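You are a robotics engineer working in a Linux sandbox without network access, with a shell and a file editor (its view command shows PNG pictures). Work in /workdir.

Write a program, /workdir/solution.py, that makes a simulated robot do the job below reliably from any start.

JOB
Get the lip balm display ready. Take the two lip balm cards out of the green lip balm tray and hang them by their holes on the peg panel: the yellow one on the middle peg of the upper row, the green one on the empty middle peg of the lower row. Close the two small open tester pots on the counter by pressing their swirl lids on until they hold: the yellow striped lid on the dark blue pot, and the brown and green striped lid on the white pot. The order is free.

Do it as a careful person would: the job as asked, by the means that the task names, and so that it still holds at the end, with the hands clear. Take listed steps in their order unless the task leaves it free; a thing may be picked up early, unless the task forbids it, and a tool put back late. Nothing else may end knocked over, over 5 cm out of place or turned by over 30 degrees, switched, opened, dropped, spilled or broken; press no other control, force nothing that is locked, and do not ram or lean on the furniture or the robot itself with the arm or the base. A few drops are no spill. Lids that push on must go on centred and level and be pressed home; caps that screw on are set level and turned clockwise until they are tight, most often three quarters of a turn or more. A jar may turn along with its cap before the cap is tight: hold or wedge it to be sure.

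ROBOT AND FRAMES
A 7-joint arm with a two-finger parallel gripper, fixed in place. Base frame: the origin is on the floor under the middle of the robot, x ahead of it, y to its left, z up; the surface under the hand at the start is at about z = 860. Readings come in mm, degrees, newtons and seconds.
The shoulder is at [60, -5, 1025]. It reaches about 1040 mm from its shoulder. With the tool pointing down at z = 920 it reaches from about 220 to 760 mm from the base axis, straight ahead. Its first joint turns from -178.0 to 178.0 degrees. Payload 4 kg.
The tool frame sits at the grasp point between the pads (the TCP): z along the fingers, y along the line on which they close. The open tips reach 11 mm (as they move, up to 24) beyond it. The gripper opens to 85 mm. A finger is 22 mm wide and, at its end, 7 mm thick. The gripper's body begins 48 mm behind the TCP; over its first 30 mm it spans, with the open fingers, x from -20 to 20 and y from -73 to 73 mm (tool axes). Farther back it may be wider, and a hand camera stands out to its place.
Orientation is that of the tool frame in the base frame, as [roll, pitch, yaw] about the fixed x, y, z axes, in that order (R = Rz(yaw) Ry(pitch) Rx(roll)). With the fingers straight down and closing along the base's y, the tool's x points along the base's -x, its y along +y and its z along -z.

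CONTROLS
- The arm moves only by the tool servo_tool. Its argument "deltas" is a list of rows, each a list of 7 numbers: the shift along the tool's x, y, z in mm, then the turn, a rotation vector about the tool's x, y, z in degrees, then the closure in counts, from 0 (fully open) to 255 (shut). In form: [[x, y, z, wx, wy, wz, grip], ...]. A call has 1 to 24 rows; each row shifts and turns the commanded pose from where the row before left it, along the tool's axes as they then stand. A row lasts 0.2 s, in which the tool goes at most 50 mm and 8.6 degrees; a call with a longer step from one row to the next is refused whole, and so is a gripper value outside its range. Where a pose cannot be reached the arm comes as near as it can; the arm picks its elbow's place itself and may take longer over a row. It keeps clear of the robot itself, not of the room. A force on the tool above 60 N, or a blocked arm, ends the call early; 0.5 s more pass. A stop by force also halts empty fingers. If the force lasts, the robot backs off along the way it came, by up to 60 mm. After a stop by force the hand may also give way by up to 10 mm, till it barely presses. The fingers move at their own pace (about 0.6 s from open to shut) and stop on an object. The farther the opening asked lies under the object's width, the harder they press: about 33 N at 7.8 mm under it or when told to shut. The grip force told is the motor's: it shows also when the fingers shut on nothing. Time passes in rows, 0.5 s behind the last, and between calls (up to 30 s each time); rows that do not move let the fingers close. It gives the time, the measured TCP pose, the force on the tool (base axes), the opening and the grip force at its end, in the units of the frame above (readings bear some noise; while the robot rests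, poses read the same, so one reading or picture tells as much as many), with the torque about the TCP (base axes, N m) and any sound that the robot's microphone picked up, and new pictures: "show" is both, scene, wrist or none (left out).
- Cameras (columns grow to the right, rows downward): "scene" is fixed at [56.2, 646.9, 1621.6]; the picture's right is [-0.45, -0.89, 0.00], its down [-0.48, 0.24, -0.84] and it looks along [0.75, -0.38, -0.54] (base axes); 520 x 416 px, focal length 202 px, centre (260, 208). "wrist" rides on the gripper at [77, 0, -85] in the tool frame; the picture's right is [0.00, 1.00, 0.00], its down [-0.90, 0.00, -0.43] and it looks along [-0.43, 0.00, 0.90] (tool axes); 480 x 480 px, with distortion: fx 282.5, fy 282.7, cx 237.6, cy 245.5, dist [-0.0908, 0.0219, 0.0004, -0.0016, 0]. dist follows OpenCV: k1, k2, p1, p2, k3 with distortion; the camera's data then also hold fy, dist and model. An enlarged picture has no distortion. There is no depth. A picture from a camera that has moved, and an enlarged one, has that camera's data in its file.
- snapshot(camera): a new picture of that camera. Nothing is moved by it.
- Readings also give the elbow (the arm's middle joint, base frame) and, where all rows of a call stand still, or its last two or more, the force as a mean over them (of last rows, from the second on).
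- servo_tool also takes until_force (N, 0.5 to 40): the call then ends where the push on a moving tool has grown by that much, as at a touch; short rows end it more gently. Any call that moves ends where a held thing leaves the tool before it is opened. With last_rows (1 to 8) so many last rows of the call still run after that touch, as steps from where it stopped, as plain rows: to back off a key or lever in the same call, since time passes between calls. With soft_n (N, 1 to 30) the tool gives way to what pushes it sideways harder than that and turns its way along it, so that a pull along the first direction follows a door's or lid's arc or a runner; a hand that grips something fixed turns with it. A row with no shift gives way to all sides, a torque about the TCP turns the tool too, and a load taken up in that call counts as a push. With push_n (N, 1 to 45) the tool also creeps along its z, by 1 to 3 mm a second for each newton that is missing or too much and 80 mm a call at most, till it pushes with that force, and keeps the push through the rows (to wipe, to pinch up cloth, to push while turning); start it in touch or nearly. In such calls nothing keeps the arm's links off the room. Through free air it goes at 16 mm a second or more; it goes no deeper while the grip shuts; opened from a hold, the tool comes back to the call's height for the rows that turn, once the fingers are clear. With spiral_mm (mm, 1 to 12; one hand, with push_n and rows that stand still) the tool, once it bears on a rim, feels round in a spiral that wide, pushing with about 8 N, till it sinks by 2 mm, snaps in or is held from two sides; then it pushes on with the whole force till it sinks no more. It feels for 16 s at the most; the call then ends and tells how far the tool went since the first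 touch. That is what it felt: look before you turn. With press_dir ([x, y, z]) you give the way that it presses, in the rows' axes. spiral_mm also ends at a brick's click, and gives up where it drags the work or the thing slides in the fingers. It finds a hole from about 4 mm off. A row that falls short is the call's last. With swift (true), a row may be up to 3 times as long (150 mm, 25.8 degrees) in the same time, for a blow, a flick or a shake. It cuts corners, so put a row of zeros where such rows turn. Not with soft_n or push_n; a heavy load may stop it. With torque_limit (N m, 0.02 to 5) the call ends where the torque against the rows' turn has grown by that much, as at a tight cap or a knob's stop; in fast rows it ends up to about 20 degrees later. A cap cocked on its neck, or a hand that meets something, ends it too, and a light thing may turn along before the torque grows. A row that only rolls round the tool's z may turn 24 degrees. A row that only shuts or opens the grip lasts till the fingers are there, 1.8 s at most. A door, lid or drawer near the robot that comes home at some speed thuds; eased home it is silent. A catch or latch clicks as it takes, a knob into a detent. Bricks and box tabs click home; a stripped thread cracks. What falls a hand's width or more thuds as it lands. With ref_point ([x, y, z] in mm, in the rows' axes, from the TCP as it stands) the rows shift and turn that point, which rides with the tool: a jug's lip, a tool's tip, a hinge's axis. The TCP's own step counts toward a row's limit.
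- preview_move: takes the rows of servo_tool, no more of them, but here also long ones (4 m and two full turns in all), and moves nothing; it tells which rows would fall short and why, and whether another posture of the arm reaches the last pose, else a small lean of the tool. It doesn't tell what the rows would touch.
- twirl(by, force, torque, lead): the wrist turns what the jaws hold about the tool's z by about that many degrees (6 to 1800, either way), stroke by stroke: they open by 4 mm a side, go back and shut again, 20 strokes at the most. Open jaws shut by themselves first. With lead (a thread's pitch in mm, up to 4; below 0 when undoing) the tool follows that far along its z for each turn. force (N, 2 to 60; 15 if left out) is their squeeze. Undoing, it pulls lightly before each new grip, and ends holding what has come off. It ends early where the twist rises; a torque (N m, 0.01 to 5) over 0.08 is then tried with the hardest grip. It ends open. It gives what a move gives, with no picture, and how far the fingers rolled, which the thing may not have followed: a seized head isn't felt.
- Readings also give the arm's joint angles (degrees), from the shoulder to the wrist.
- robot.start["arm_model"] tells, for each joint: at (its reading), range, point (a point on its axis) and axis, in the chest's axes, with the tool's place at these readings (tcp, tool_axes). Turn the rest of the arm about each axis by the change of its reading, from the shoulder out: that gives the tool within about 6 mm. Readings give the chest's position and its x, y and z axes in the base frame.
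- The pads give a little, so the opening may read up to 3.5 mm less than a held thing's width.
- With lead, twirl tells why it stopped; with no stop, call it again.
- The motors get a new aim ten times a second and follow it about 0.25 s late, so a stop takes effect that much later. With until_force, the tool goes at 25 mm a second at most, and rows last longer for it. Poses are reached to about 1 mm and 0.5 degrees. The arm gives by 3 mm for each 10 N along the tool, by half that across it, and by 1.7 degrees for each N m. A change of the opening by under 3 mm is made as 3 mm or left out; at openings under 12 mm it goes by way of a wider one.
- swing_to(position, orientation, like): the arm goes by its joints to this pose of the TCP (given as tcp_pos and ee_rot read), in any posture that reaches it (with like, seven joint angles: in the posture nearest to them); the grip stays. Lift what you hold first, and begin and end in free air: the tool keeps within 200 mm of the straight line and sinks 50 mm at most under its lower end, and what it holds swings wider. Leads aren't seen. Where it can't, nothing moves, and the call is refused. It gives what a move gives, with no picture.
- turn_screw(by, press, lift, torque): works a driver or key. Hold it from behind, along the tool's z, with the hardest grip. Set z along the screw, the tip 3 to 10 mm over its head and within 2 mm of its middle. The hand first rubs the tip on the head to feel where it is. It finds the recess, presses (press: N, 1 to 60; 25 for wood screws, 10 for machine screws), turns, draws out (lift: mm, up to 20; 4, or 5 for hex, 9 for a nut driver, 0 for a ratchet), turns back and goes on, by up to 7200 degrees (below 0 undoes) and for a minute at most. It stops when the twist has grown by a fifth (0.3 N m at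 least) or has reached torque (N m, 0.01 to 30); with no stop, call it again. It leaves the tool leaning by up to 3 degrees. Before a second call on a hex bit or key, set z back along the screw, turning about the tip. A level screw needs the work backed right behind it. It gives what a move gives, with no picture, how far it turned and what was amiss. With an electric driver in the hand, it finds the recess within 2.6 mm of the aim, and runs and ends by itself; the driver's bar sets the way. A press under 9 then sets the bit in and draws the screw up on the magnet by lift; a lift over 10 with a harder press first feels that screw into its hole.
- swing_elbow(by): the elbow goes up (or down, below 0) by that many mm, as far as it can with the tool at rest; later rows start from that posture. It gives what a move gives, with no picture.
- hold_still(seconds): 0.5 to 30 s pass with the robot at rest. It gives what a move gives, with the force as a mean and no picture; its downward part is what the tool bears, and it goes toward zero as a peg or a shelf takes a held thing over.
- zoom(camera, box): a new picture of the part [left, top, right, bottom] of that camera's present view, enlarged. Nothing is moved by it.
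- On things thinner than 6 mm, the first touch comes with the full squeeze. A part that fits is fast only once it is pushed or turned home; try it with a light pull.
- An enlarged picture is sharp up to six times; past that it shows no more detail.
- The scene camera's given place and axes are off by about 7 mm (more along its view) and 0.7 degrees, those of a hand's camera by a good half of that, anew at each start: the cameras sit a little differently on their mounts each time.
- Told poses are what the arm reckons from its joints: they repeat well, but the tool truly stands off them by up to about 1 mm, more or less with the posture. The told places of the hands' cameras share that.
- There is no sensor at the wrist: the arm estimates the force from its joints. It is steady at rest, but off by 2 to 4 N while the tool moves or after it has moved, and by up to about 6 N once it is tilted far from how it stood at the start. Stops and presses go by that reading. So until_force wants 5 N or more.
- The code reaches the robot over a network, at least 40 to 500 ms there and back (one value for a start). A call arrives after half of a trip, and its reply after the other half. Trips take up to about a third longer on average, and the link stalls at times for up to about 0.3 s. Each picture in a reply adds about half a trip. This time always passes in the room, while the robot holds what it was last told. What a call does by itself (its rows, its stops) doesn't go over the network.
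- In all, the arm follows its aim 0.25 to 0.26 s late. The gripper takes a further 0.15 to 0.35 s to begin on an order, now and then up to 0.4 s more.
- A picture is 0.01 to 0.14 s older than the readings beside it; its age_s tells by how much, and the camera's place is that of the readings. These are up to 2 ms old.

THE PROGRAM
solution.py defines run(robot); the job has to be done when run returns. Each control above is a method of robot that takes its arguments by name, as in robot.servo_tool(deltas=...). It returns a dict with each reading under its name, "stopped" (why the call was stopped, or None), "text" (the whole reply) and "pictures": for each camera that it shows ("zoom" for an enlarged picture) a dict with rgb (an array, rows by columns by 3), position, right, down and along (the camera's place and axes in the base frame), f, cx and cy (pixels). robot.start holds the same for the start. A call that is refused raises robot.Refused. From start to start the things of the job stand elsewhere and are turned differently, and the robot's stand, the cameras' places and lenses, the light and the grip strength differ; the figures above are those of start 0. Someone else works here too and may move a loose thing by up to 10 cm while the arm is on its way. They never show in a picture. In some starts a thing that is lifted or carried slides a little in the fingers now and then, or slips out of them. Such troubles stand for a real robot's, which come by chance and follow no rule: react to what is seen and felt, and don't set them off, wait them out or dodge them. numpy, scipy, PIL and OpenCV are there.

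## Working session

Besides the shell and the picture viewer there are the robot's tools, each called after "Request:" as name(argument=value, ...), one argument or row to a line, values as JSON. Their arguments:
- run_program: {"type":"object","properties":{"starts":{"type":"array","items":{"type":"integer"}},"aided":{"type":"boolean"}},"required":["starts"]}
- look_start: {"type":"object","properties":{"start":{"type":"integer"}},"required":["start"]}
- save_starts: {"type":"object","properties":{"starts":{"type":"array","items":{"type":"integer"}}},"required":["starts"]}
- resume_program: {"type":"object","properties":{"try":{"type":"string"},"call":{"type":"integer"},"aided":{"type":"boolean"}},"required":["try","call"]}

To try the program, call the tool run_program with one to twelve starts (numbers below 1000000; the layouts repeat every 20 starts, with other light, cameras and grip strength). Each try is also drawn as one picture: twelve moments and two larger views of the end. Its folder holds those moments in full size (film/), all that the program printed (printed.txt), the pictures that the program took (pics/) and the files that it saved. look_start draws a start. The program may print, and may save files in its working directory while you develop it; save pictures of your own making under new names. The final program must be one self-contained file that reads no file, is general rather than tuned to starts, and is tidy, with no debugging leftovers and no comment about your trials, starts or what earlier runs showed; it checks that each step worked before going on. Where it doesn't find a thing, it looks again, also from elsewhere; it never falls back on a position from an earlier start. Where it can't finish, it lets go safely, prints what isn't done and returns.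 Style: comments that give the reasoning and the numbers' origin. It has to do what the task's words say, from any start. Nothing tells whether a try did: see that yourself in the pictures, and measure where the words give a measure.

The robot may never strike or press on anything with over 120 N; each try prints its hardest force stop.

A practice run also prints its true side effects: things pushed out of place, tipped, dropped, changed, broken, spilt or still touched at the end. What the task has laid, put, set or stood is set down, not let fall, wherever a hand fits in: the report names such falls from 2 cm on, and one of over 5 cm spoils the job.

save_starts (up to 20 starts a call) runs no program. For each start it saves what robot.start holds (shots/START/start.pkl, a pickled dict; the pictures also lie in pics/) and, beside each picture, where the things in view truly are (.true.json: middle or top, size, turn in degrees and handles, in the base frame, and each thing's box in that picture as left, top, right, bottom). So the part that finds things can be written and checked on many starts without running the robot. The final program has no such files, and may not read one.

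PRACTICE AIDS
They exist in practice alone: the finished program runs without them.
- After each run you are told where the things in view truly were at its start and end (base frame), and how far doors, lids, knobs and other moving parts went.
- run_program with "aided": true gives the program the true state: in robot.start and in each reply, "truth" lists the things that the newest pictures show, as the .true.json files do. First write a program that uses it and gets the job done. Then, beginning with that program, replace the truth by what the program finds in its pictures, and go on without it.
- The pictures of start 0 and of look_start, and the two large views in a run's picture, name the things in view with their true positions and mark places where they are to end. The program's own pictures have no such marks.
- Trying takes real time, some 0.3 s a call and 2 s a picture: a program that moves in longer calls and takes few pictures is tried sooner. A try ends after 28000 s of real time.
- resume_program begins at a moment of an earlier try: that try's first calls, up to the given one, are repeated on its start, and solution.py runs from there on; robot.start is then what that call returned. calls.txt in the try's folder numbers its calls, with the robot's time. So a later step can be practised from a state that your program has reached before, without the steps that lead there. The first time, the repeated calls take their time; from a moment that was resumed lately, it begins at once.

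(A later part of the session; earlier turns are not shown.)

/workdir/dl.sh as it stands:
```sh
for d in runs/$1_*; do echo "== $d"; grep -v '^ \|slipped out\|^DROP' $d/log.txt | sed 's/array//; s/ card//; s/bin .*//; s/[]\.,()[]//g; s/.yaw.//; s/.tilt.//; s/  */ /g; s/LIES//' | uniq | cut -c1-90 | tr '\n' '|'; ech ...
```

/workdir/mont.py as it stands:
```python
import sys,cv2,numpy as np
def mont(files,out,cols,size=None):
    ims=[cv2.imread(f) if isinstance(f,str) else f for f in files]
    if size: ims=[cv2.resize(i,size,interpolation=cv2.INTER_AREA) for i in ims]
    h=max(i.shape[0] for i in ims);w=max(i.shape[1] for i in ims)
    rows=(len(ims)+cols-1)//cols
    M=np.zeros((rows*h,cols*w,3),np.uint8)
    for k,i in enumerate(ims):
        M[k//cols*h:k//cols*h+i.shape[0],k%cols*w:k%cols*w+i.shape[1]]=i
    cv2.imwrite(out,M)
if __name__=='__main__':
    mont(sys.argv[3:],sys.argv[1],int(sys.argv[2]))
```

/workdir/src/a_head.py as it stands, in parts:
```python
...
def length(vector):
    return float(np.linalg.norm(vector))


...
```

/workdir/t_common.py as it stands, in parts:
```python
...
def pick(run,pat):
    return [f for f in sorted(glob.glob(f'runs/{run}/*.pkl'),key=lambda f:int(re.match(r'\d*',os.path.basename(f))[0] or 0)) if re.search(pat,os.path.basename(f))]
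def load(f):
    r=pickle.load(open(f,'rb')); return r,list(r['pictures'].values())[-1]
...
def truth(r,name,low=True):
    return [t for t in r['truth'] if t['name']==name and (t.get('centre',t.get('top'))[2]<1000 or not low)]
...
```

```bash
cd /workdir && bash dl.sh 070; cat runs/070*/log.txt | grep -c "REFUSED\|SHORT"
```

```text
== runs/070_start220
 -87 -106 35 112 147 | -97 251 16 222 167 | -481 81 17 129 0 |RESULT yellow None drops 3| -106 174 16 245 167 | -156 49 17 65 0 | -106 92 16 143 167 |RESULT green None drops 3|
== runs/070_start221
 23 188 16 191 167 |yellow: the arm did not get through stopped in row 3: the force on the tool passed its lim| -422 -290 36 -58 16 | -36 224 16 -30 167 | -12 219 16 -29 167 | -161 141 16 63 167 |yellow: it still lies face down| -161 141 16 63 167 | -158 150 16 117 167 |yellow: it was not where it had been seen|RESULT yellow it was not where it had been seen drops 3|
== runs/070_start222
 -51 217 19 308 170 | -103 195 16 255 167 | -424 -32 17 311 0 |RESULT yellow None drops 3| -103 170 16 262 167 | -91 17 58 311 35 | -93 113 16 162 167 | -95 104 15 161 160 |RESULT green None drops 3|
== runs/070_start226
 -114 68 17 5 0 | -125 149 16 105 167 | -148 148 16 101 167 | -86 147 16 264 167 | -94 162 16 -86 167 | -88 159 16 -83 167 | -84 154 16 264 167 |RESULT yellow None drops 3|green: it was not where it had been seen| -168 38 17 1 0 | -127 22 17 -1 0 | -310 51 55 3 38 |RESULT green None drops 3|
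== runs/070_start227
 -15 37 17 6 0 | -274 66 52 18 1 | -74 123 16 217 167 |RESULT yellow None drops 3| -108 -3 62 -41 57 | -373 22 17 5 0 | -52 98 16 168 167 | -78 68 16 216 175 | -75 54 16 196 167 | -268 -177 35 -21 17 |RESULT green None drops 3|
== runs/070_start228
 -71 -61 19 118 167 | -95 -43 20 -1 0 | -151 -80 26 42 133 |RESULT yellow None drops 3| -154 -57 19 74 167 | 55 -87 16 -8 167 | -381 -120 19 58 171 |RESULT green None drops 3|
0
```

```bash
cd /workdir && for s in 220 228; do grep "LIES" runs/070_start$s/log.txt | sed 's/array//' | cut -c1-90; done; echo; awk '/^LIES/{n++} n==1' runs/070_start220/log.txt | grep -v "snapshot\|spot" | sed -n 2,16p | cut -c1-200; echo; grep -B8 -A4 "force on the tool passed" runs/070_start221/log.txt | grep -v "snapshot\|spot" | cut -c1-190 | head -16
```

```text
LIES (([ -87., -106.,   35.]), 'yaw', 112, 'tilt', 147) bin [-80. -53.]
LIES (([-97., 251.,  16.]), 'yaw', 222, 'tilt', 167) bin [ -90. -136.]
LIES (([-481.,   81.,   17.]), 'yaw', 129, 'tilt', 0) bin [ -90. -129.]
LIES (([-106.,  174.,   16.]), 'yaw', 245, 'tilt', 167) bin [ -91. -126.]
LIES (([-156.,   49.,   17.]), 'yaw', 65, 'tilt', 0) bin [ -90. -135.]
LIES (([-106.,   92.,   16.]), 'yaw', 143, 'tilt', 167) bin [ -90. -130.]
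LIES (([-71., -61.,  19.]), 'yaw', 118, 'tilt', 167) bin [-82. -58.]
LIES (([-95., -43.,  20.]), 'yaw', -1, 'tilt', 0) bin [-127.  -60.]
LIES (([-151.,  -80.,   26.]), 'yaw', 42, 'tilt', 133) bin [-127.  -58.]
LIES (([-154.,  -57.,   19.]), 'yaw', 74, 'tilt', 167) bin [-135.  -51.]
LIES (([ 55., -87.,  16.]), 'yaw', -8, 'tilt', 167) bin [-199.  -32.]
LIES (([-381., -120.,   19.]), 'yaw', 58, 'tilt', 171) bin [-198.  -31.]

  41 approach servo t99.8 p[676.9, 91.5, 1005.3] r[157.2, -26.2, 22.5] F[-0.9, 0.0, 0.1] w85.1 g0.1 q[20, 28, 3, 88, 31, 41, -20]   
 pinch [ 0.1  0.1 -1. ] 56.43076600377078 -90
  43 pinch servo t105.8 p[676.4, 91.8, 1005.3] r[157.2, -26.2, 22.5] F[-0.8, -0.4, 0.2] w57.4 g0.0 q[20, 28, 3, 88, 31, 41, -20]   
  44 rest servo t107.1 p[676.3, 92.2, 1080.2] r[157.2, -26.2, 22.5] F[0.5, 1.2, 2.2] w57.4 g0.0 q[19, 24, 0, 79, 27, 52, -13]   
  45 glide servo t109.6 p[440.0, 57.2, 1220.3] r[180.0, -22.1, 8.3] F[1.1, 0.9, 0.6] w57.4 g0.1 q[8, -6, 0, 84, 0, 80, 0]   
  46 rest swing t110.5 p[440.8, 57.0, 1220.1] r[179.9, -22.0, 8.4] F[1.0, 1.0, 0.6] w57.4 g0.1 q[8, -5, 0, 84, 0, 80, 0]   
  47 glide servo t114.9 p[675.1, 75.8, 990.4] r[175.0, 0.0, 130.6] F[-0.1, 0.7, 2.0] w57.4 g0.0 q[-1, 44, -15, 53, 8, 80, 120]   
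  48 approach servo t116.4 p[675.0, 76.2, 949.1] r[175.1, 0.0, 130.5] F[-1.7, 0.5, 0.4] w57.4 g0.1 q[-1, 45, -15, 59, 8, 73, 119]   
  49 pinch servo t118.9 p[677.6, 79.0, 905.4] r[174.9, 0.0, 130.5] F[-1.8, 0.1, 2.8] w57.7 g0.1 q[-1, 47, -14, 63, 9, 67, 119]   
  50 pinch servo t122.2 p[678.1, 78.7, 975.0] r[175.1, 0.0, 130.6] F[-0.4, 1.9, 0.2] w0.7 g23.6 q[0, 45, -15, 54, 8, 78, 119]   
  51 take servo t123.1 p[678.1, 78.5, 974.7] r[175.1, 0.0, 130.6] F[-0.5, 1.9, 0.3] w0.7 g22.8 q[-1, 45, -15, 54, 8, 78, 119]   
  52 pinch servo t124.9 p[677.1, 78.6, 1074.0] r[175.2, -0.1, 130.7] F[0.3, 0.6, 0.1] w0.7 g22.9 q[1, 45, -15, 36, 8, 96, 120]   
  53 approach servo t128.6 p[333.8, -64.9, 955.3] r[-119.8, 0.0, 154.4] F[-1.7, 0.8, 1.9] w0.7 g23.6 q[18, 36, -10, 109, 36, 92, 108]   
  54 turn_over servo t131.5 p[333.9, -65.5, 915.8] r[-119.9, -0.1, 154.4] F[0.3, 1.5, 2.0] w0.7 g24.1 q[18, 41, -8, 110, 37, 87, 105]   
  55 turn_over servo t132.8 p[334.0, -65.5, 915.6] r[-119.9, -0.1, 154.4] F[0.1, 1.6, 2.0] w44.8 g0.0 q[18, 41, -8, 110, 37, 86, 105]   

 pinch [ 0.2  0.8 -0.6] 40 90
  43 pinch servo t118.1 p[763.1, 342.7, 1006.4] r[169.6, -42.6, 34.0] F[1.4, -0.4, 0.7] w40.5 g0.0 q[31, 41, 6, 70, 7, 26, -4]   
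  44 approach servo t121.7 p[765.4, 275.9, 944.5] r[-125.1, -0.2, -14.4] F[-1.0, 1.3, -1.4] w40.5 g0.0 q[-8, 61, -28, 56, -35, 53, 2]   
  45 pinch servo t124.4 p[774.2, 311.9, 918.6] r[-125.2, -0.1, -14.4] F[0.2, 0.1, -0.8] w40.5 g0.0 q[-4, 64, -27, 53, -35, 51, 1]   
  46 pinch servo t127.8 p[774.2, 311.5, 989.2] r[-125.2, -0.2, -14.4] F[-2.0, 2.6, -0.9] w0.9 g17.5 q[-3, 59, -26, 49, -34, 57, -6]   
  47 take servo t128.9 p[774.2, 311.5, 988.7] r[-125.2, -0.1, -14.4] F[-1.9, 2.6, -1.0] w0.9 g17.6 q[-3, 59, -26, 49, -34, 57, -6]   
  48 pinch servo t130.8 p[774.0, 311.8, 1089.0] r[-125.2, -0.1, -14.3] F[-1.1, 0.9, -1.0] w0.9 g17.9 q[-1, 56, -23, 36, -32, 68, -17]   
  49 approach servo t132.4 p[765.8, 300.7, 1087.2] r[-127.3, -0.3, -13.9] F[0.0, 1.1, -0.8] w0.9 g17.4 q[-1, 54, -23, 38, -31, 69, -17] stopped in row 3: the force on the tool passed its lim
yellow card: the arm did not get through (stopped in row 3: the force on the tool passed its limit at 60 N (the readings are from after the stop); the commanded pose is now the measured one)
  50 withdraw servo t138.1 p[766.8, 301.0, 968.5] r[-127.2, -0.2, -14.0] F[-0.2, 2.3, -0.5] w0.9 g17.3 q[-4, 59, -25, 51, -33, 56, -4]   
  51 withdraw servo t140.5 p[767.4, 300.5, 945.0] r[-127.2, -0.4, -14.1] F[-0.4, 2.5, -0.1] w1.1 g17.1 q[-4, 61, -26, 53, -34, 53, -2] stopped in row 7: the force on the tool changed by as m
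  52 withdraw servo t142.2 p[767.0, 300.9, 944.9] r[-127.4, -0.3, -14.1] F[-0.3, 1.2, -1.1] w51.9 g0.1 q[-4, 61, -26, 53, -34, 54, -2]   
  53 withdraw servo t143.8 p[755.1, 255.1, 981.6] r[-127.4, -0.3, -14.1] F[-1.2, 2.3, -1.1] w51.9 g0.1 q[-9, 56, -26, 55, -34, 58, -2]   
```

```bash
cd /workdir && cat > t31.py <<'E'
exec(open('t_common.py').read())
for run in ('070_start220','070_start228','069_start220','069_start228'):
    last=None
    for f in pick(run,'.'):
        t=truth(load(f)[0],'returns bin')
        if not t: continue
        now=np.r_[t[0]['centre'][:2],t[0]['yaw']]
        if last is not None and length(now-last[0])>6: print(run,last[1],os.path.basename(f),(now-last[0]).round())
        last=now,os.path.basename(f)
E
python t31.py
```

```text
070_start220 042_look_at.pkl 064_look_at.pkl [-11. -75.  -5.]
070_start228 042_look_at.pkl 067_measure.pkl [-34.  30.  -6.]
070_start228 133_look_at.pkl 157_look_at.pkl [ 1. 12. -3.]
070_start228 235_look_at.pkl 257_look_at.pkl [-33.  55.   1.]
069_start220 096_look_at.pkl 142_look_at.pkl [-16.  27.  24.]
069_start220 167_look_at.pkl 182_look_at.pkl [-9. -3.  0.]
069_start220 270_look_at.pkl 314_look_at.pkl [ 21. -29.  -4.]
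069_start220 339_look_at.pkl 376_look_at.pkl [-24.  -2.   2.]
069_start228 042_look_at.pkl 089_look_at.pkl [ 7. 20. 17.]
```

```bash
cd /workdir && wc -l src/* && cat src/0_doc.py src/a_head.py src/e_arm.py
```

```text
    7 src/0_doc.py
   86 src/a_head.py
  292 src/b_view.py
   91 src/c_round.py
  131 src/d_card.py
  256 src/e_arm.py
  159 src/f_station.py
  325 src/g_hang.py
  248 src/h_close.py
   39 src/i_run.py
 1634 total
"""Hang two lip balm cards on their pegs and press the lids on two tester pots.

All is found with the hand's camera, by fitting the things' known outlines to its pictures.
Each step looks at what it did, and starts afresh when a thing has moved or slipped.
Lengths are in mm, angles in degrees, forces in newtons.
"""

import warnings
from collections import namedtuple
from contextlib import suppress
from itertools import product

import cv2
import numpy as np
from scipy import ndimage
from scipy.spatial.transform import Rotation

COUNTER = 860.0
UP = np.array([0.0, 0.0, 1.0])


# ---------------------------------------------------------------- geometry

def turn(axis, degrees):
    return Rotation.from_euler(axis, degrees, degrees=True).as_matrix()


def heading(vector):
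    return float(np.degrees(np.arctan2(vector[1], vector[0])))


def length(vector):
    return float(np.linalg.norm(vector))


def angle_between(first, second):
    return float(np.degrees(np.arctan2(length(np.cross(first, second)), first @ second)))


def apart(places, distance):
    """The places without those that lie near an earlier one."""
    kept = []
    for place in places:
        if all(length((place - other)[:2]) > distance for other in kept):
            kept.append(place)
    return kept


class Pose(namedtuple("Pose", "p R")):
    """A frame: its origin p and its axes, the columns of R."""

    def at(self, points):
        """Points given in this frame, in the frame around it."""
        return np.asarray(points, float) @ self.R.T + self.p

    def __mul__(self, inner):
        return Pose(self.at(inner.p), self.R @ inner.R)

    def inverse(self):
        return Pose(-self.R.T @ self.p, self.R.T)

    def shifted(self, offset):
        return Pose(self.p + offset, self.R)

    def backed(self, distance):
        return self.shifted(-distance * self.R[:, 2])

    def changed(self, step):
        """Shifted by step[:3] and turned by step[3:], both in its own axes."""
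        spin = Rotation.from_rotvec(step[3:], degrees=True).as_matrix()
        return Pose(self.at(step[:3]), self.R @ spin)

    def step_to(self, other):
        spin = Rotation.from_matrix(self.R.T @ other.R).as_rotvec(degrees=True)
        return np.r_[self.R.T @ (other.p - self.p), spin]


def upright(point, yaw=0.0):
    return Pose(np.array(point, float), turn("z", yaw))


ORIGIN = upright([0, 0, 0])


def hand_axes(yaw, pitch=0.0):
    """Fingers down with the camera towards yaw, then raised that way by pitch."""
    return turn("z", yaw) @ turn("y", -pitch) @ np.diag([1.0, -1.0, -1.0])


def tool_pose(reply):
    axes = Rotation.from_euler("xyz", reply["ee_rot"], degrees=True).as_matrix()
    return Pose(np.array(reply["tcp_pos"], float), axes)



# ---------------------------------------------------------------- the arm

class Failed(Exception):
    """A step did not work out; the text says why."""


class Slipped(Failed):
    """The held thing has left the fingers."""


class Hopeless(Failed):
    """Another try would end the same way."""


# From the arm model: the shoulder's place and the lengths of upper arm, forearm and hand.
SHOULDER = np.array([60.0, 0.0, 1025.0])
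UPPER_ARM, FOREARM, HAND = 420.8, 314.4, 309.5


def bearing(point):
    return heading(point - SHOULDER)


def joints_for(pose):
    """Joint angles with the elbow up, or None where the arm cannot take that pose."""
    wrist = pose.at([0, 0, -HAND]) - SHOULDER
    reach = length(wrist)
    # The elbow joint's stops, at 2 and 145 degrees, with a margin.
    if not 252 < reach < 728:
        return None
    lean = np.degrees(np.arctan2(length(wrist[:2]), wrist[2]))
    upper, fore = (np.degrees(np.arccos((a * a + reach * reach - b * b) / (2 * a * reach)))
                   for a, b in ((UPPER_ARM, FOREARM), (FOREARM, UPPER_ARM)))
    hand = (turn("z", heading(wrist)) @ turn("y", lean + fore)).T @ pose.R @ turn("z", 180)
    roll, bend, spin = -heading(hand[:, 2]), angle_between(hand[:, 2], UP), heading(-hand[2])
    joints = np.array([heading(wrist), lean - upper, 0, upper + fore, roll, bend, spin])
    return joints if bend < 114 and abs(spin) < 172 else None


def pose_for(joints):
    """The hand's pose at these joint angles, to within 2 cm."""
    pose, rolls = upright(SHOULDER), (joints[0], -joints[2], -joints[4])
    for roll, bend, size in zip(rolls, joints[1::2], (UPPER_ARM, FOREARM, HAND)):
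        pose = pose * Pose(np.zeros(3), turn("z", roll) @ turn("y", bend)) * upright([0, 0, size])
    return pose * upright([0, 0, 0], 180 - joints[6])


def raised(pose, height):
    """A pose lifted to a height: straight up if the arm can, else by the shoulder alone."""
    straight = pose.shifted(max(0.0, height - pose.p[2]) * UP)
    if height <= pose.p[2] or joints_for(straight) is not None:
        return straight
    before, after = np.degrees(np.arcsin(([pose.p[2], height] - SHOULDER[2]) / length(pose.p - SHOULDER)))
    pivot = upright(SHOULDER, bearing(pose.p))
    return pivot * Pose(np.zeros(3), turn("y", before - after)) * pivot.inverse() * pose


def strain(pose):
    """By how many degrees a pose has the wrist too straight or rolled too far to move freely."""
    joints = joints_for(pose)
    return np.inf if joints is None else max(0.0, 22 - joints[5]) + max(0.0, abs(joints[4]) - 85)


def awkwardness(pose):
    """Also counts, in degrees, how far a pose takes the arm towards its joints' stops."""
    return strain(pose) + np.maximum(np.abs(joints_for(pose)) - [60, 55, 0, 120, 55, 85, 130], 0).sum()


def closure_for(opening):
    return int(np.clip(3 * (85 - opening), 0, 255))


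def finger_tips(opening):
    """How far the tips reach beyond the TCP; measured by touching the counter."""
    return np.interp(opening, [32, 47, 68, 85], [23.5, 21.5, 17, 11])


def hand_boxes(opening):
    """Boxes around the hand, as lowest and highest corners in the tool's axes.

    From the tips back: pads, finger backs, links, knuckles, wrist and camera. Each box
    runs on behind the wrist, so that they also hold the way in.
    """
    half, tips = opening / 2, finger_tips(opening)
    high = np.array([[11, half + 8, tips], [14, half + 16, tips - 22], [20, half + 30, tips - 42],
                     [20, 60 + 0.15 * opening, -48], [45, 45, -78], [100, 35, -70]])
    low = np.c_[-high[:, :2], np.full(len(high), -HAND)]
    low[-1, 0] = 0
    return low, high


def around_base(angle, radius, height, pitch=0.0):
    """A pose of the hand that faces away from the shoulder."""
    return Pose(upright([*SHOULDER[:2], 0], angle).at([radius, 0, height]), hand_axes(angle, pitch))


def arc_between(start, goal, spacing=80):
    """Poses on a way round the base; the wrist turns through its middle, not its stop."""
    def polar(pose):
        angle = bearing(pose.p)
        spin = Rotation.from_matrix(hand_axes(angle).T @ pose.R).as_rotvec(degrees=True)
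        return np.r_[angle, length((pose.p - SHOULDER)[:2]), pose.p[2], spin]

    first, last = polar(start), polar(goal)
    count = 1 + int(max(length(goal.p - start.p) / spacing, length(last[3:] - first[3:]) / 45))
    return [around_base(*mix[:3]).changed(np.r_[0, 0, 0, mix[3:]])
            for mix in np.linspace(first, last, count + 1)[1:]]


class Arm:
    """Moves to poses in the base frame and takes pictures with the hand's camera."""

    def __init__(self, robot):
        self.robot, self.reply = robot, robot.start
        # Rows add up on the commanded pose, not on the measured one, so it is kept here.
        self.aim = self.pose
        self.closure, self.holding = 0, False
        self.picture = robot.start["pictures"]["wrist"]
        self.mount = self.pose.inverse() * View(self.picture).camera
        self.mount_error, self.white = ORIGIN, 200.0

    @property
    def pose(self):
        return tool_pose(self.reply)

    @property
    def heard(self):
        return self.reply.get("heard") or ""

    def check_hold(self):
        # Shut on nothing the fingers read 0 mm, on the bare card 0.7.
        if self.holding and (self.reply["gripper_force"] < 0.7 or self.reply["grip_width"] < 0.3
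                             or "left the tool" in (self.reply["stopped"] or "")):
            self.holding = False
            raise Slipped("it slipped out of the fingers")

    def move(self, *goals, pace=45.0, touch=None):
        """Go straight from goal to goal, pace mm to a row. False if a touch ended it."""
        poses = [self.aim]
        for goal in goals:
            start, step = poses[-1], poses[-1].step_to(goal)
            count = 1 + int(max(length(step[:3]) / pace, length(step[3:]) / min(pace / 2, 8.0)))
            poses += [start.changed(step * k / count) for k in range(1, count + 1)]
        while len(poses) > 1:
            part, poses = poses[:25], poses[24:]
            rows = [[*map(float, a.step_to(b)), self.closure] for a, b in zip(part, part[1:])]
            self.reply = self.robot.servo_tool(deltas=rows, **({"until_force": touch} if touch else {}))
            self.aim, stopped = part[-1], self.reply["stopped"]
            lack = self.pose.step_to(self.aim)
            if stopped and touch and "left the tool" not in stopped:
                # The command stays on its line, as far along as the tool has come.
                way = part[0].step_to(part[-1])
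                share = part[0].step_to(self.pose)[:3] @ way[:3] / (way[:3] @ way[:3])
                self.aim = part[0].changed(share * way)
            elif stopped or length(lack[:3]) > 30 or length(lack[3:]) > 5 or "short by" in self.reply["text"]:
                self.aim = self.pose
                self.check_hold()
                raise Failed(f"the arm did not get through ({stopped or 'out of reach'})")
            self.check_hold()
            if stopped:
                return False
        return True

    def travel(self, goal, height=COUNTER + 130):
        """Go to a pose above all that stands on the counter; the returns bin is 85 mm high."""
        start = raised(self.aim, height)
        self.move(start, *arc_between(start, raised(goal, height)), goal)

    def glide(self, goal, height):
        """Go at that height or more, on the way that turns all joints evenly, so none meets its stop."""
        first, last = self.reply["joint angles"], joints_for(goal)
        mixes = np.linspace(first, last, 2 + int(np.abs(last - first).max() / 15))
        self.move(*(raised(pose_for(mix), height) for mix in mixes[1:-1]), goal)

    def approach(self, goal, height=COUNTER + 130):
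        """Travel to a pose; a large turn of the hand is made by way of the free air near the base."""
        self.raise_elbow()
        joints = joints_for(raised(goal, height))
        if joints is not None and np.abs(joints - self.reply["joint angles"])[2:].max() > 75:
            self.rest()
            self.glide(raised(goal, height), height)
            self.raise_elbow()
        self.travel(goal, height)

    def swing(self, goal, like=None):
        """Go by the joints, as a rule into the posture with the elbow up. For free air only."""
        with warnings.catch_warnings(action="ignore"):
            angles = Rotation.from_matrix(goal.R).as_euler("xyz", degrees=True)
        try:
            self.reply = self.robot.swing_to(position=goal.p.tolist(), orientation=angles.tolist(),
                                             like=like or joints_for(goal).tolist())
            self.aim = self.pose if self.reply["stopped"] else goal
        except self.robot.Refused:
            self.travel(goal)

    def rest(self):
        """Draw the hand up and in, to the middle of all the joints' ranges."""
        goal = around_base(np.clip(bearing(self.aim.p), -45, 45), 385, 1220, 22)
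        with suppress(Failed):
            self.move(raised(self.aim, COUNTER + 220))
            self.glide(goal, COUNTER + 220)
        self.swing(goal)

    def raise_elbow(self):
        """Rows let the elbow drift sideways, which costs reach."""
        if abs(self.reply["joint angles"][2]) > 25:
            self.reply = self.robot.swing_elbow(by=200)

    def grip(self, closure):
        self.closure = closure
        self.reply = self.robot.servo_tool(deltas=[[0, 0, 0, 0, 0, 0, closure]])
        self.check_hold()

    def take(self):
        self.holding = True
        self.grip(255)

    def let_go(self, closure):
        """A hard grip is eased in steps; sprung open at once, it can flick a lid away."""
        self.holding, width = False, self.reply["grip_width"]
        if self.reply["gripper_force"] > 18 and width > 15:
            for wider in (-2.5, 0.5, 3.5):
                self.grip(closure_for(width + wider))
        self.grip(closure)

    def withdraw(self):
        """Set down whatever is still held, open the fingers a little and draw them back."""
        with suppress(Failed):
            if self.holding:
                self.move(self.aim.shifted((COUNTER - self.aim.p[2]) * UP), pace=5, touch=6)
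        self.let_go(min(self.closure, closure_for(max(self.reply["grip_width"] + 10, 52))))
        with suppress(Failed):
            self.move(self.aim.backed(60), pace=25)
            # After a stop the commanded pose is only roughly known; this sets it outright.
            self.swing(self.pose, self.reply["joint angles"])

    def view(self, picture):
        return View(picture, self.mount, self.mount_error, self.white, self.reply["grip_width"])

    def snapshot(self):
        return self.robot.snapshot(camera="wrist")["pictures"]["wrist"]

    def look(self):
        return self.view(self.snapshot())

    def zoom(self, point, size):
        """An enlarged picture, about size mm wide, around a point."""
        whole = self.view(self.picture)
        whole.camera = self.pose * self.mount * self.mount_error
        # An 80 pixel box is enlarged six times; a smaller one shows no more.
        half = int(np.clip(size / 2 * whole.focal[0] / max(whole.local(point)[2], 50.0), 40, 200))
        u, v = np.clip(whole.pixels(point), half, np.array(whole.rgb.shape[1::-1]) - half).astype(int).tolist()
        reply = self.robot.zoom(camera="wrist", box=[u - half, v - half, u + half, v + half])
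        return self.view(reply["pictures"]["zoom"])
```

```bash
cd /workdir && cat src/g_hang.py
```

```text
# ---------------------------------------------------------------- hanging the cards

Grasp = namedtuple("Grasp", "pose width")


def blister_grasp(spin=0, lean=0, roll=0):
    """A pose of the hand, in a card's frame, for taking it by its blister, and its width there.

    The blister is a drop, 33 mm tall and 68 mm long. Its round part, 47 mm wide, lies 24 mm
    below the card's middle. Closed on it, the finger tips are about 21.5 mm beyond the TCP.
    Their lowest corner stays 2 mm over the card.
    """
    middle, width = (-16, 68) if abs(spin) == 90 else (-24, 47)
    rise = 2 + np.abs(np.sin(np.radians([lean, roll]))) @ [11, width / 2 + 10]
    axes = hand_axes(spin, lean) @ turn("x", roll)
    return Grasp(Pose(np.array([middle, 0, rise]), axes).backed(finger_tips(width)), width)


def pinch_axes(yaw, slope, spin):
    """Fingers that point towards yaw and so many degrees down, one above the other."""
    return hand_axes(yaw, 90 - slope) @ turn("z", spin)


class CardHanger:
    """Takes a card by its blister and threads it on its peg."""

    GRASP = blister_grasp()
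    # The fingers come down this much wider than the blister.
    PLAY = 14
    # Where to pinch a card: x and y on its rim, the way in, and how far the blister lets a finger in.
    PINCHES = ((62.5, 20, 180, 22), (60, 43, -135, 24), (30, 45, -90, 20),
               (-25, 45, -90, 17), (-60, 43, -45, 22), (-62.5, 30, 0, 20))

    def __init__(self, station):
        self.station, self.arm = station, station.arm
        self.pegs, self.homes = {}, {}

    def hang(self, card):
        if card not in self.pegs:
            self.pegs[card] = self.find_peg(card)
        peg, pose = self.pegs[card], self.find(card, self.station.views)
        if pose.R[2, 2] < 0:
            pose = self.find(card, [self.station.look_at(self.turn_over(pose))])
        if pose.R[2, 2] < 0:
            raise Slipped("it still lies face down")
        self.homes.setdefault(card, pose)
        grasp = self.choose_grasp(pose)
        if grasp is not self.GRASP:
            # It lies awkwardly, so it is first laid where the usual grasp has room.
            pose = self.lay_down(card, self.pick(card, pose, grasp), grasp)
            pose = self.find(card, [self.station.look_at(pose.p)])
        held = self.pick(card, pose, self.GRASP)
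        try:
            self.arm.travel(self.on_tip(peg, held, -50), COUNTER)
            # A card that slips at the peg may be on it already.
            with suppress(Slipped):
                self.thread(card, peg, held)
        except Failed:
            if self.arm.holding:
                del self.pegs[card]
                self.arm.move(self.arm.aim.backed(50), pace=15)
                self.lay_down(card, held, self.GRASP)
            raise
        if not self.hangs(card, peg):
            raise Slipped("it does not hang on its peg")

    # -- finding

    def find_peg(self, card):
        """The panel's frame at the tip of the card's peg.

        The tip is seen from where the slot will be, so that the errors of arm and camera
        are the same for both and cancel.
        """
        for sides in ((-35, 0, 35), (45, 15, -25)):
            guess, views = self.station.panel.shifted(-card.drop * UP), []
            for side in sides:
                pose = guess * TIP * upright([0, side, 10]) * upright(-SLOT) * self.GRASP.pose
                self.arm.move(pose) if views else self.arm.travel(pose)
                views.append(self.arm.zoom(guess.p, 60))
            tip, support = find_tip(views, guess)
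            print(" peg", tip, support)
            if support > 0.55:
                return Pose(tip, guess.R)
            self.arm.move(self.arm.aim.backed(120))
            self.station.panel = self.station.find_panel()[0]
        raise Failed("its peg was not found")

    def measure(self, card, pose, spread):
        """The pose of a card before the fingers, near a guess, or None if it is not there."""
        views = [self.arm.look()]
        fits = [fit_card(views, pose, CARD_EDGES)]
        if fits[0][1] < 0.95:
            # A squeezed card looks a few percent narrower.
            guesses = pose, card.front.match(views, pose, spread)[0]
            fits += [fit_card(views, guess, CARD_EDGES * [1, narrowed, 1])
                     for guess in guesses for narrowed in (1, 0.98, 0.95)]
        fitted, support = max(fits, key=lambda fit: fit[1])
        print(" card", fitted.p, fitted.R[:, 0], fitted.R[:, 2], [round(f[1], 2) for f in fits])
        return grounded(fitted, views[0]) if support > 0.6 else None

    def spots(self, card, views):
        """Poses that the card may have on the counter, with their quality, the best first."""
        found = []
        for side in (card.front, CARD_BACK):
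            patches = sorted((patch for view in views for patch in side.patches(view, COUNTER + 25, 40)
                              if self.station.within(patch[1])), key=lambda patch: -patch[0])
            for place in apart([place for _, place in patches], 60)[:5]:
                pose, quality = search_card(side, views, place)
                if quality > 0.45 and COUNTER - 15 < pose.p[2] < COUNTER + 120:
                    print(" spot", pose.p, pose.R[:, 0], pose.R[:, 2], round(quality, 2))
                    found.append((pose, quality))
                    if quality > 0.78:
                        return found[-1:]
        return sorted(found, key=lambda fit: -fit[1])

    def find(self, card, views):
        """Look closely at the likeliest places, and survey anew if it is at none of them."""
        for again in range(3):
            views = self.station.survey() if again else views
            # A card on its edge shows in few pictures, so in the end each is searched by itself.
            groups = [views] if again < 2 else [[view] for view in views]
            spots = sorted((spot for group in groups for spot in self.spots(card, group)), key=lambda fit: -fit[1])
            for rough in [pose for pose, quality in spots[:2] if again or quality > 0.6]:
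                facing = turn("z", -bearing(rough.p)) @ (np.sign(rough.R[2, 2] + 0.1) * rough.R[:, 2] + UP)
                seen = []
                # A second picture, from the near or the far side, settles what the first leaves in doubt.
                for offset, needed in (([0, 0, 0], 0.85), ([110 if again else -90, 50, -20], 0.62)):
                    seen.append(self.station.look_at(rough.p, 260 * facing / length(facing) + offset))
                    for pose, quality in self.spots(card, seen)[:1]:
                        if quality > needed:
                            return grounded(pose, seen[0])
        raise Hopeless("it was not found")

    # -- handling

    def room(self, pose, grasp):
        """The hand's clearance at a card and lifted from it."""
        return min(self.station.clearance((pose * grasp.pose).shifted(up * UP), grasp.width + self.PLAY)
                   for up in (0, 50, 110))

    def choose_grasp(self, pose):
        """The usual grasp if it has room, else the one with most room and least slant."""
        print(" room", self.room(pose, self.GRASP))
        if self.room(pose, self.GRASP) > 2:
            return self.GRASP
        options = []
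        spins = (0, 25, -25, 45, -45, 90, -90, 135, -135, 155, -155, 180)
        for angles in product(spins, (0, 20, -20, 45, -45), (0, 15, -15)):
            room = self.room(pose, blister_grasp(*angles))
            # The drop's pointed end gives the worst hold.
            effort = 6 * abs(np.sin(np.radians(angles[0]))) + np.abs(angles) @ [0.01, 0.04, 0.2]
            options.append((min(room, 12) - effort, room, angles))
        _, room, angles = max(options)
        print(" grasp", angles, room)
        if room < -4:
            raise Hopeless("it lies where the hand has no room")
        return blister_grasp(*angles) if any(angles) else self.GRASP

    def pick(self, card, pose, grasp):
        """Take the card and lift it clear; returns its pose in the tool's frame."""
        arm, walls = self.arm, self.station.walls()
        arm.let_go(closure_for(grasp.width + self.PLAY))
        arm.approach((pose * grasp.pose).backed(55))
        for distance in (4, 0):
            # Someone may move the card meanwhile; the usual grasp keeps it in view on the way down.
            expected = pose
            if grasp is self.GRASP:
                pose = self.measure(card, pose, [2, 2, 2, 2, 2, 2])
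            if not pose or length(expected.step_to(pose)) > 10:
                raise Failed("it was not where it had been seen")
            if not arm.move((pose * grasp.pose).backed(distance), pace=15, touch=8) and distance:
                raise Failed("something was in the fingers' way")
        arm.grip(closure_for(grasp.width - (4 if grasp is self.GRASP else 0)))
        self.tighten()
        held = arm.pose.inverse() * pose
        # Up over the nearest walls, then out from under the pegs.
        top = walls[np.linalg.norm(walls - pose.p, axis=1) < 130, 2].max(initial=COUNTER + 40)
        lifted = arm.aim.shifted((top + 20 - pose.at(WHOLE_CARD[:, 0])[:, 2].min()) * UP)
        under = max(0.0, self.station.panel.inverse().at(pose.p)[0] + 130)
        arm.move(lifted, lifted.shifted(-under * self.station.panel.R[:, 0]))
        self.tighten()
        return held

    def tighten(self):
        """Shut in the least steps, of 3 mm or about 7 N, until the hold is good enough.

        From about 14 N on the blister dents, and at a dent of 4 mm it cracks.
        """
        arm = self.arm
        while arm.reply["gripper_force"] < 5.5 and arm.closure < 160:
            arm.grip(arm.closure + 9)
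        arm.holding = True
        arm.check_hold()

    def lay_down(self, card, held, grasp):
        """Lay a held card where it came from, or on a free part of the counter; returns where."""
        arm, home = self.arm, self.homes[card]
        spots = [upright(place + UP, bearing(place) + aside)
                 for place in self.station.free_places(home.p, 85) for aside in (0, 60, -60, 120, -120)]
        for spot in [home] + spots:
            if min(self.room(spot, grasp), self.room(spot, self.GRASP)) > 2:
                arm.approach((spot * held.inverse()).shifted(20 * UP), COUNTER + 160)
                arm.move(arm.aim.shifted(-26 * UP), pace=4, touch=5)
                arm.let_go(closure_for(grasp.width + self.PLAY))
                arm.move(arm.aim.backed(50))
                return spot
        raise Failed("there was no room to lay it down")

    def choose_pinch(self, pose):
        """For a card on its blister: the hand's pose, opening and spin at an edge.

        The blister holds the edges 2 to 4 cm over the counter, so one finger fits under them.
        """
        options = []
        for (x, y, inwards, depth), side, aside, slope, spin in product(
                self.PINCHES, (1, -1), (0, 20, -20), range(25, 90, 10), (90, -90)):
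            edge = pose.at([x, side * y, 0])
            axes = pinch_axes(heading(pose.R @ turn("z", side * inwards + aside)[:, 0]), slope, spin)
            down = -np.sign(axes[2, 1]) * axes[:, 1]
            # The lower finger passes 4 mm under the edge, and the upper one stays over the card.
            opening = max(40, 4 + (2 + depth * axes[:, 2] @ pose.R[:, 2]) / max(down @ pose.R[:, 2], 0.01))
            goal = Pose(edge - (opening / 2 - 4) * down, axes).backed(finger_tips(opening) - depth)
            if opening < 85 and (edge + depth * axes[:, 2] + 11 * down)[2] > COUNTER:
                room = min(self.station.clearance(goal.shifted(up * UP), opening) for up in (0, 100))
                if room > -4:
                    effort = 0.15 * slope + 0.03 * abs(aside) + 0.1 * (awkwardness(goal) - edge[2] - 3 * depth)
                    options.append((effort - min(room, 6), (goal, opening, spin)))
        if not options:
            raise Hopeless("it lies face down where the hand has no room")
        return min(options, key=lambda option: option[0])[1]

    def pinch(self, pose, goal, opening):
        arm = self.arm
        arm.let_go(closure_for(opening))
        arm.approach(goal.backed(45))
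        if not arm.move(goal, pace=6, touch=12):
            raise Failed("something was in the fingers' way")
        # The card swings into line with the pads as they shut. Where that takes its far edge down,
        # the hand rises meanwhile. The swing may stop the arm, as if the card had left it.
        rise = np.clip(200 * goal.R[:, 2] @ pose.R[:, 2], 3, 70)
        arm.closure = 255
        with suppress(Failed):
            arm.move(arm.aim.shifted(rise * UP), pace=rise / 12)
        arm.take()
        arm.move(raised(goal, goal.p[2] + 170), pace=20)

    def turn_over(self, pose):
        """Lay a card that has fallen on its blister on its back; returns where."""
        arm, station = self.arm, self.station
        at_edge, opening, spin = self.choose_pinch(pose)
        print(" pinch", at_edge.R[:, 2], opening, spin)
        self.pinch(pose, at_edge, opening)
        options = []
        for place, aside in product(station.free_places(pose.p, 85), range(-90, 91, 30)):
            # Sloping by 30 degrees, the card's far edge just reaches the counter.
            goal = Pose(place + 20 * UP, pinch_axes(bearing(place) + aside, 30, -spin)).backed(70)
            if all(station.clearance(at, 45) > 2 for at in (goal, goal.backed(70), goal.shifted(130 * UP))):
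                options.append((awkwardness(goal), goal, place))
        if not options:
            raise Failed("there was no room to turn it over")
        _, goal, place = min(options, key=lambda option: option[0])
        arm.approach(goal.shifted(40 * UP), COUNTER + 220)
        arm.move(goal, pace=4, touch=5)
        arm.let_go(closure_for(45))
        arm.move(arm.aim.backed(70), pace=10)
        arm.rest()
        arm.let_go(0)
        return place

    @staticmethod
    def slot_at(peg, held, ahead, down, pitch=90 - BEND):
        """The hand's pose that has the slot so far beyond and below the peg's tip."""
        return peg * Pose(np.array([ahead, 0, -down]), turn("y", -pitch)) * upright(-SLOT) * held.inverse()

    def on_tip(self, peg, held, depth):
        return self.slot_at(peg, held, depth * np.cos(np.radians(BEND)), depth * np.sin(np.radians(BEND)))

    def thread(self, card, peg, held):
        arm = self.arm

        def slot_seen():
            """The slot's place in the tip's frame. The card may have slid in the fingers."""
            nonlocal held
            self.tighten()
            pose = self.measure(card, arm.pose * held, [3, 3, 2, 4, 4, 4])
            if not pose:
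                raise Failed("it was not seen in the fingers")
            held = arm.pose.inverse() * pose
            print(" slot", (peg * TIP).inverse().at(pose.at(SLOT)), held.p)
            return (peg * TIP).inverse().at(pose.at(SLOT))

        for _ in range(4):
            arm.move(self.on_tip(peg, held, -14), pace=20)
            slot_seen()
            # What the arm lacks of its aim now, it will still lack 2 cm farther on.
            lag = arm.aim.p - arm.pose.p
            arm.move(*(self.on_tip(peg, held, depth).shifted(lag) for depth in (-7, 7)), pace=7)
            # A tip that misses the slot holds the card back. The slot leaves the rod
            # 2 mm above and below, and 11 mm to each side.
            above, aside, before = slot_seen()
            if before < -3.5 and abs(above) < 3 and abs(aside) < 11:
                # Down the bent end, then 3 cm along the level rod, 7.4 mm under the tip.
                arm.move(self.on_tip(peg, held, 13).shifted(lag),
                         self.slot_at(peg, held, 40, 7.4, 65).shifted(lag), pace=7)
                return
        raise Failed("its hole did not go over the peg")

    def hangs(self, card, peg):
        """Let go, draw back and see whether the rod runs through the card's slot."""
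        self.arm.let_go(closure_for(self.GRASP.width + self.PLAY))
        viewpoint = self.slot_at(peg, self.GRASP.pose.inverse(), 40, 7.4, 65).backed(70)
        self.arm.move(self.arm.aim.backed(50), viewpoint, pace=25)
        hanging = peg * Pose(np.array([40, 0, -9.5]), turn("y", -90)) * upright(-SLOT)
        for _ in range(3):
            pose = self.measure(card, hanging, [3, 5, 15, 6, 12, 5])
            if pose:
                ahead, aside, up = peg.inverse().at(pose.at(SLOT))
                print(" hangs", ahead, aside, up)
                if 5 < ahead < 90 and abs(aside) < 14 and abs(up + 9.5) < 12:
                    return True
            self.arm.move(self.arm.aim.shifted(peg.R @ [-15, 0, 10]))
        return False
```

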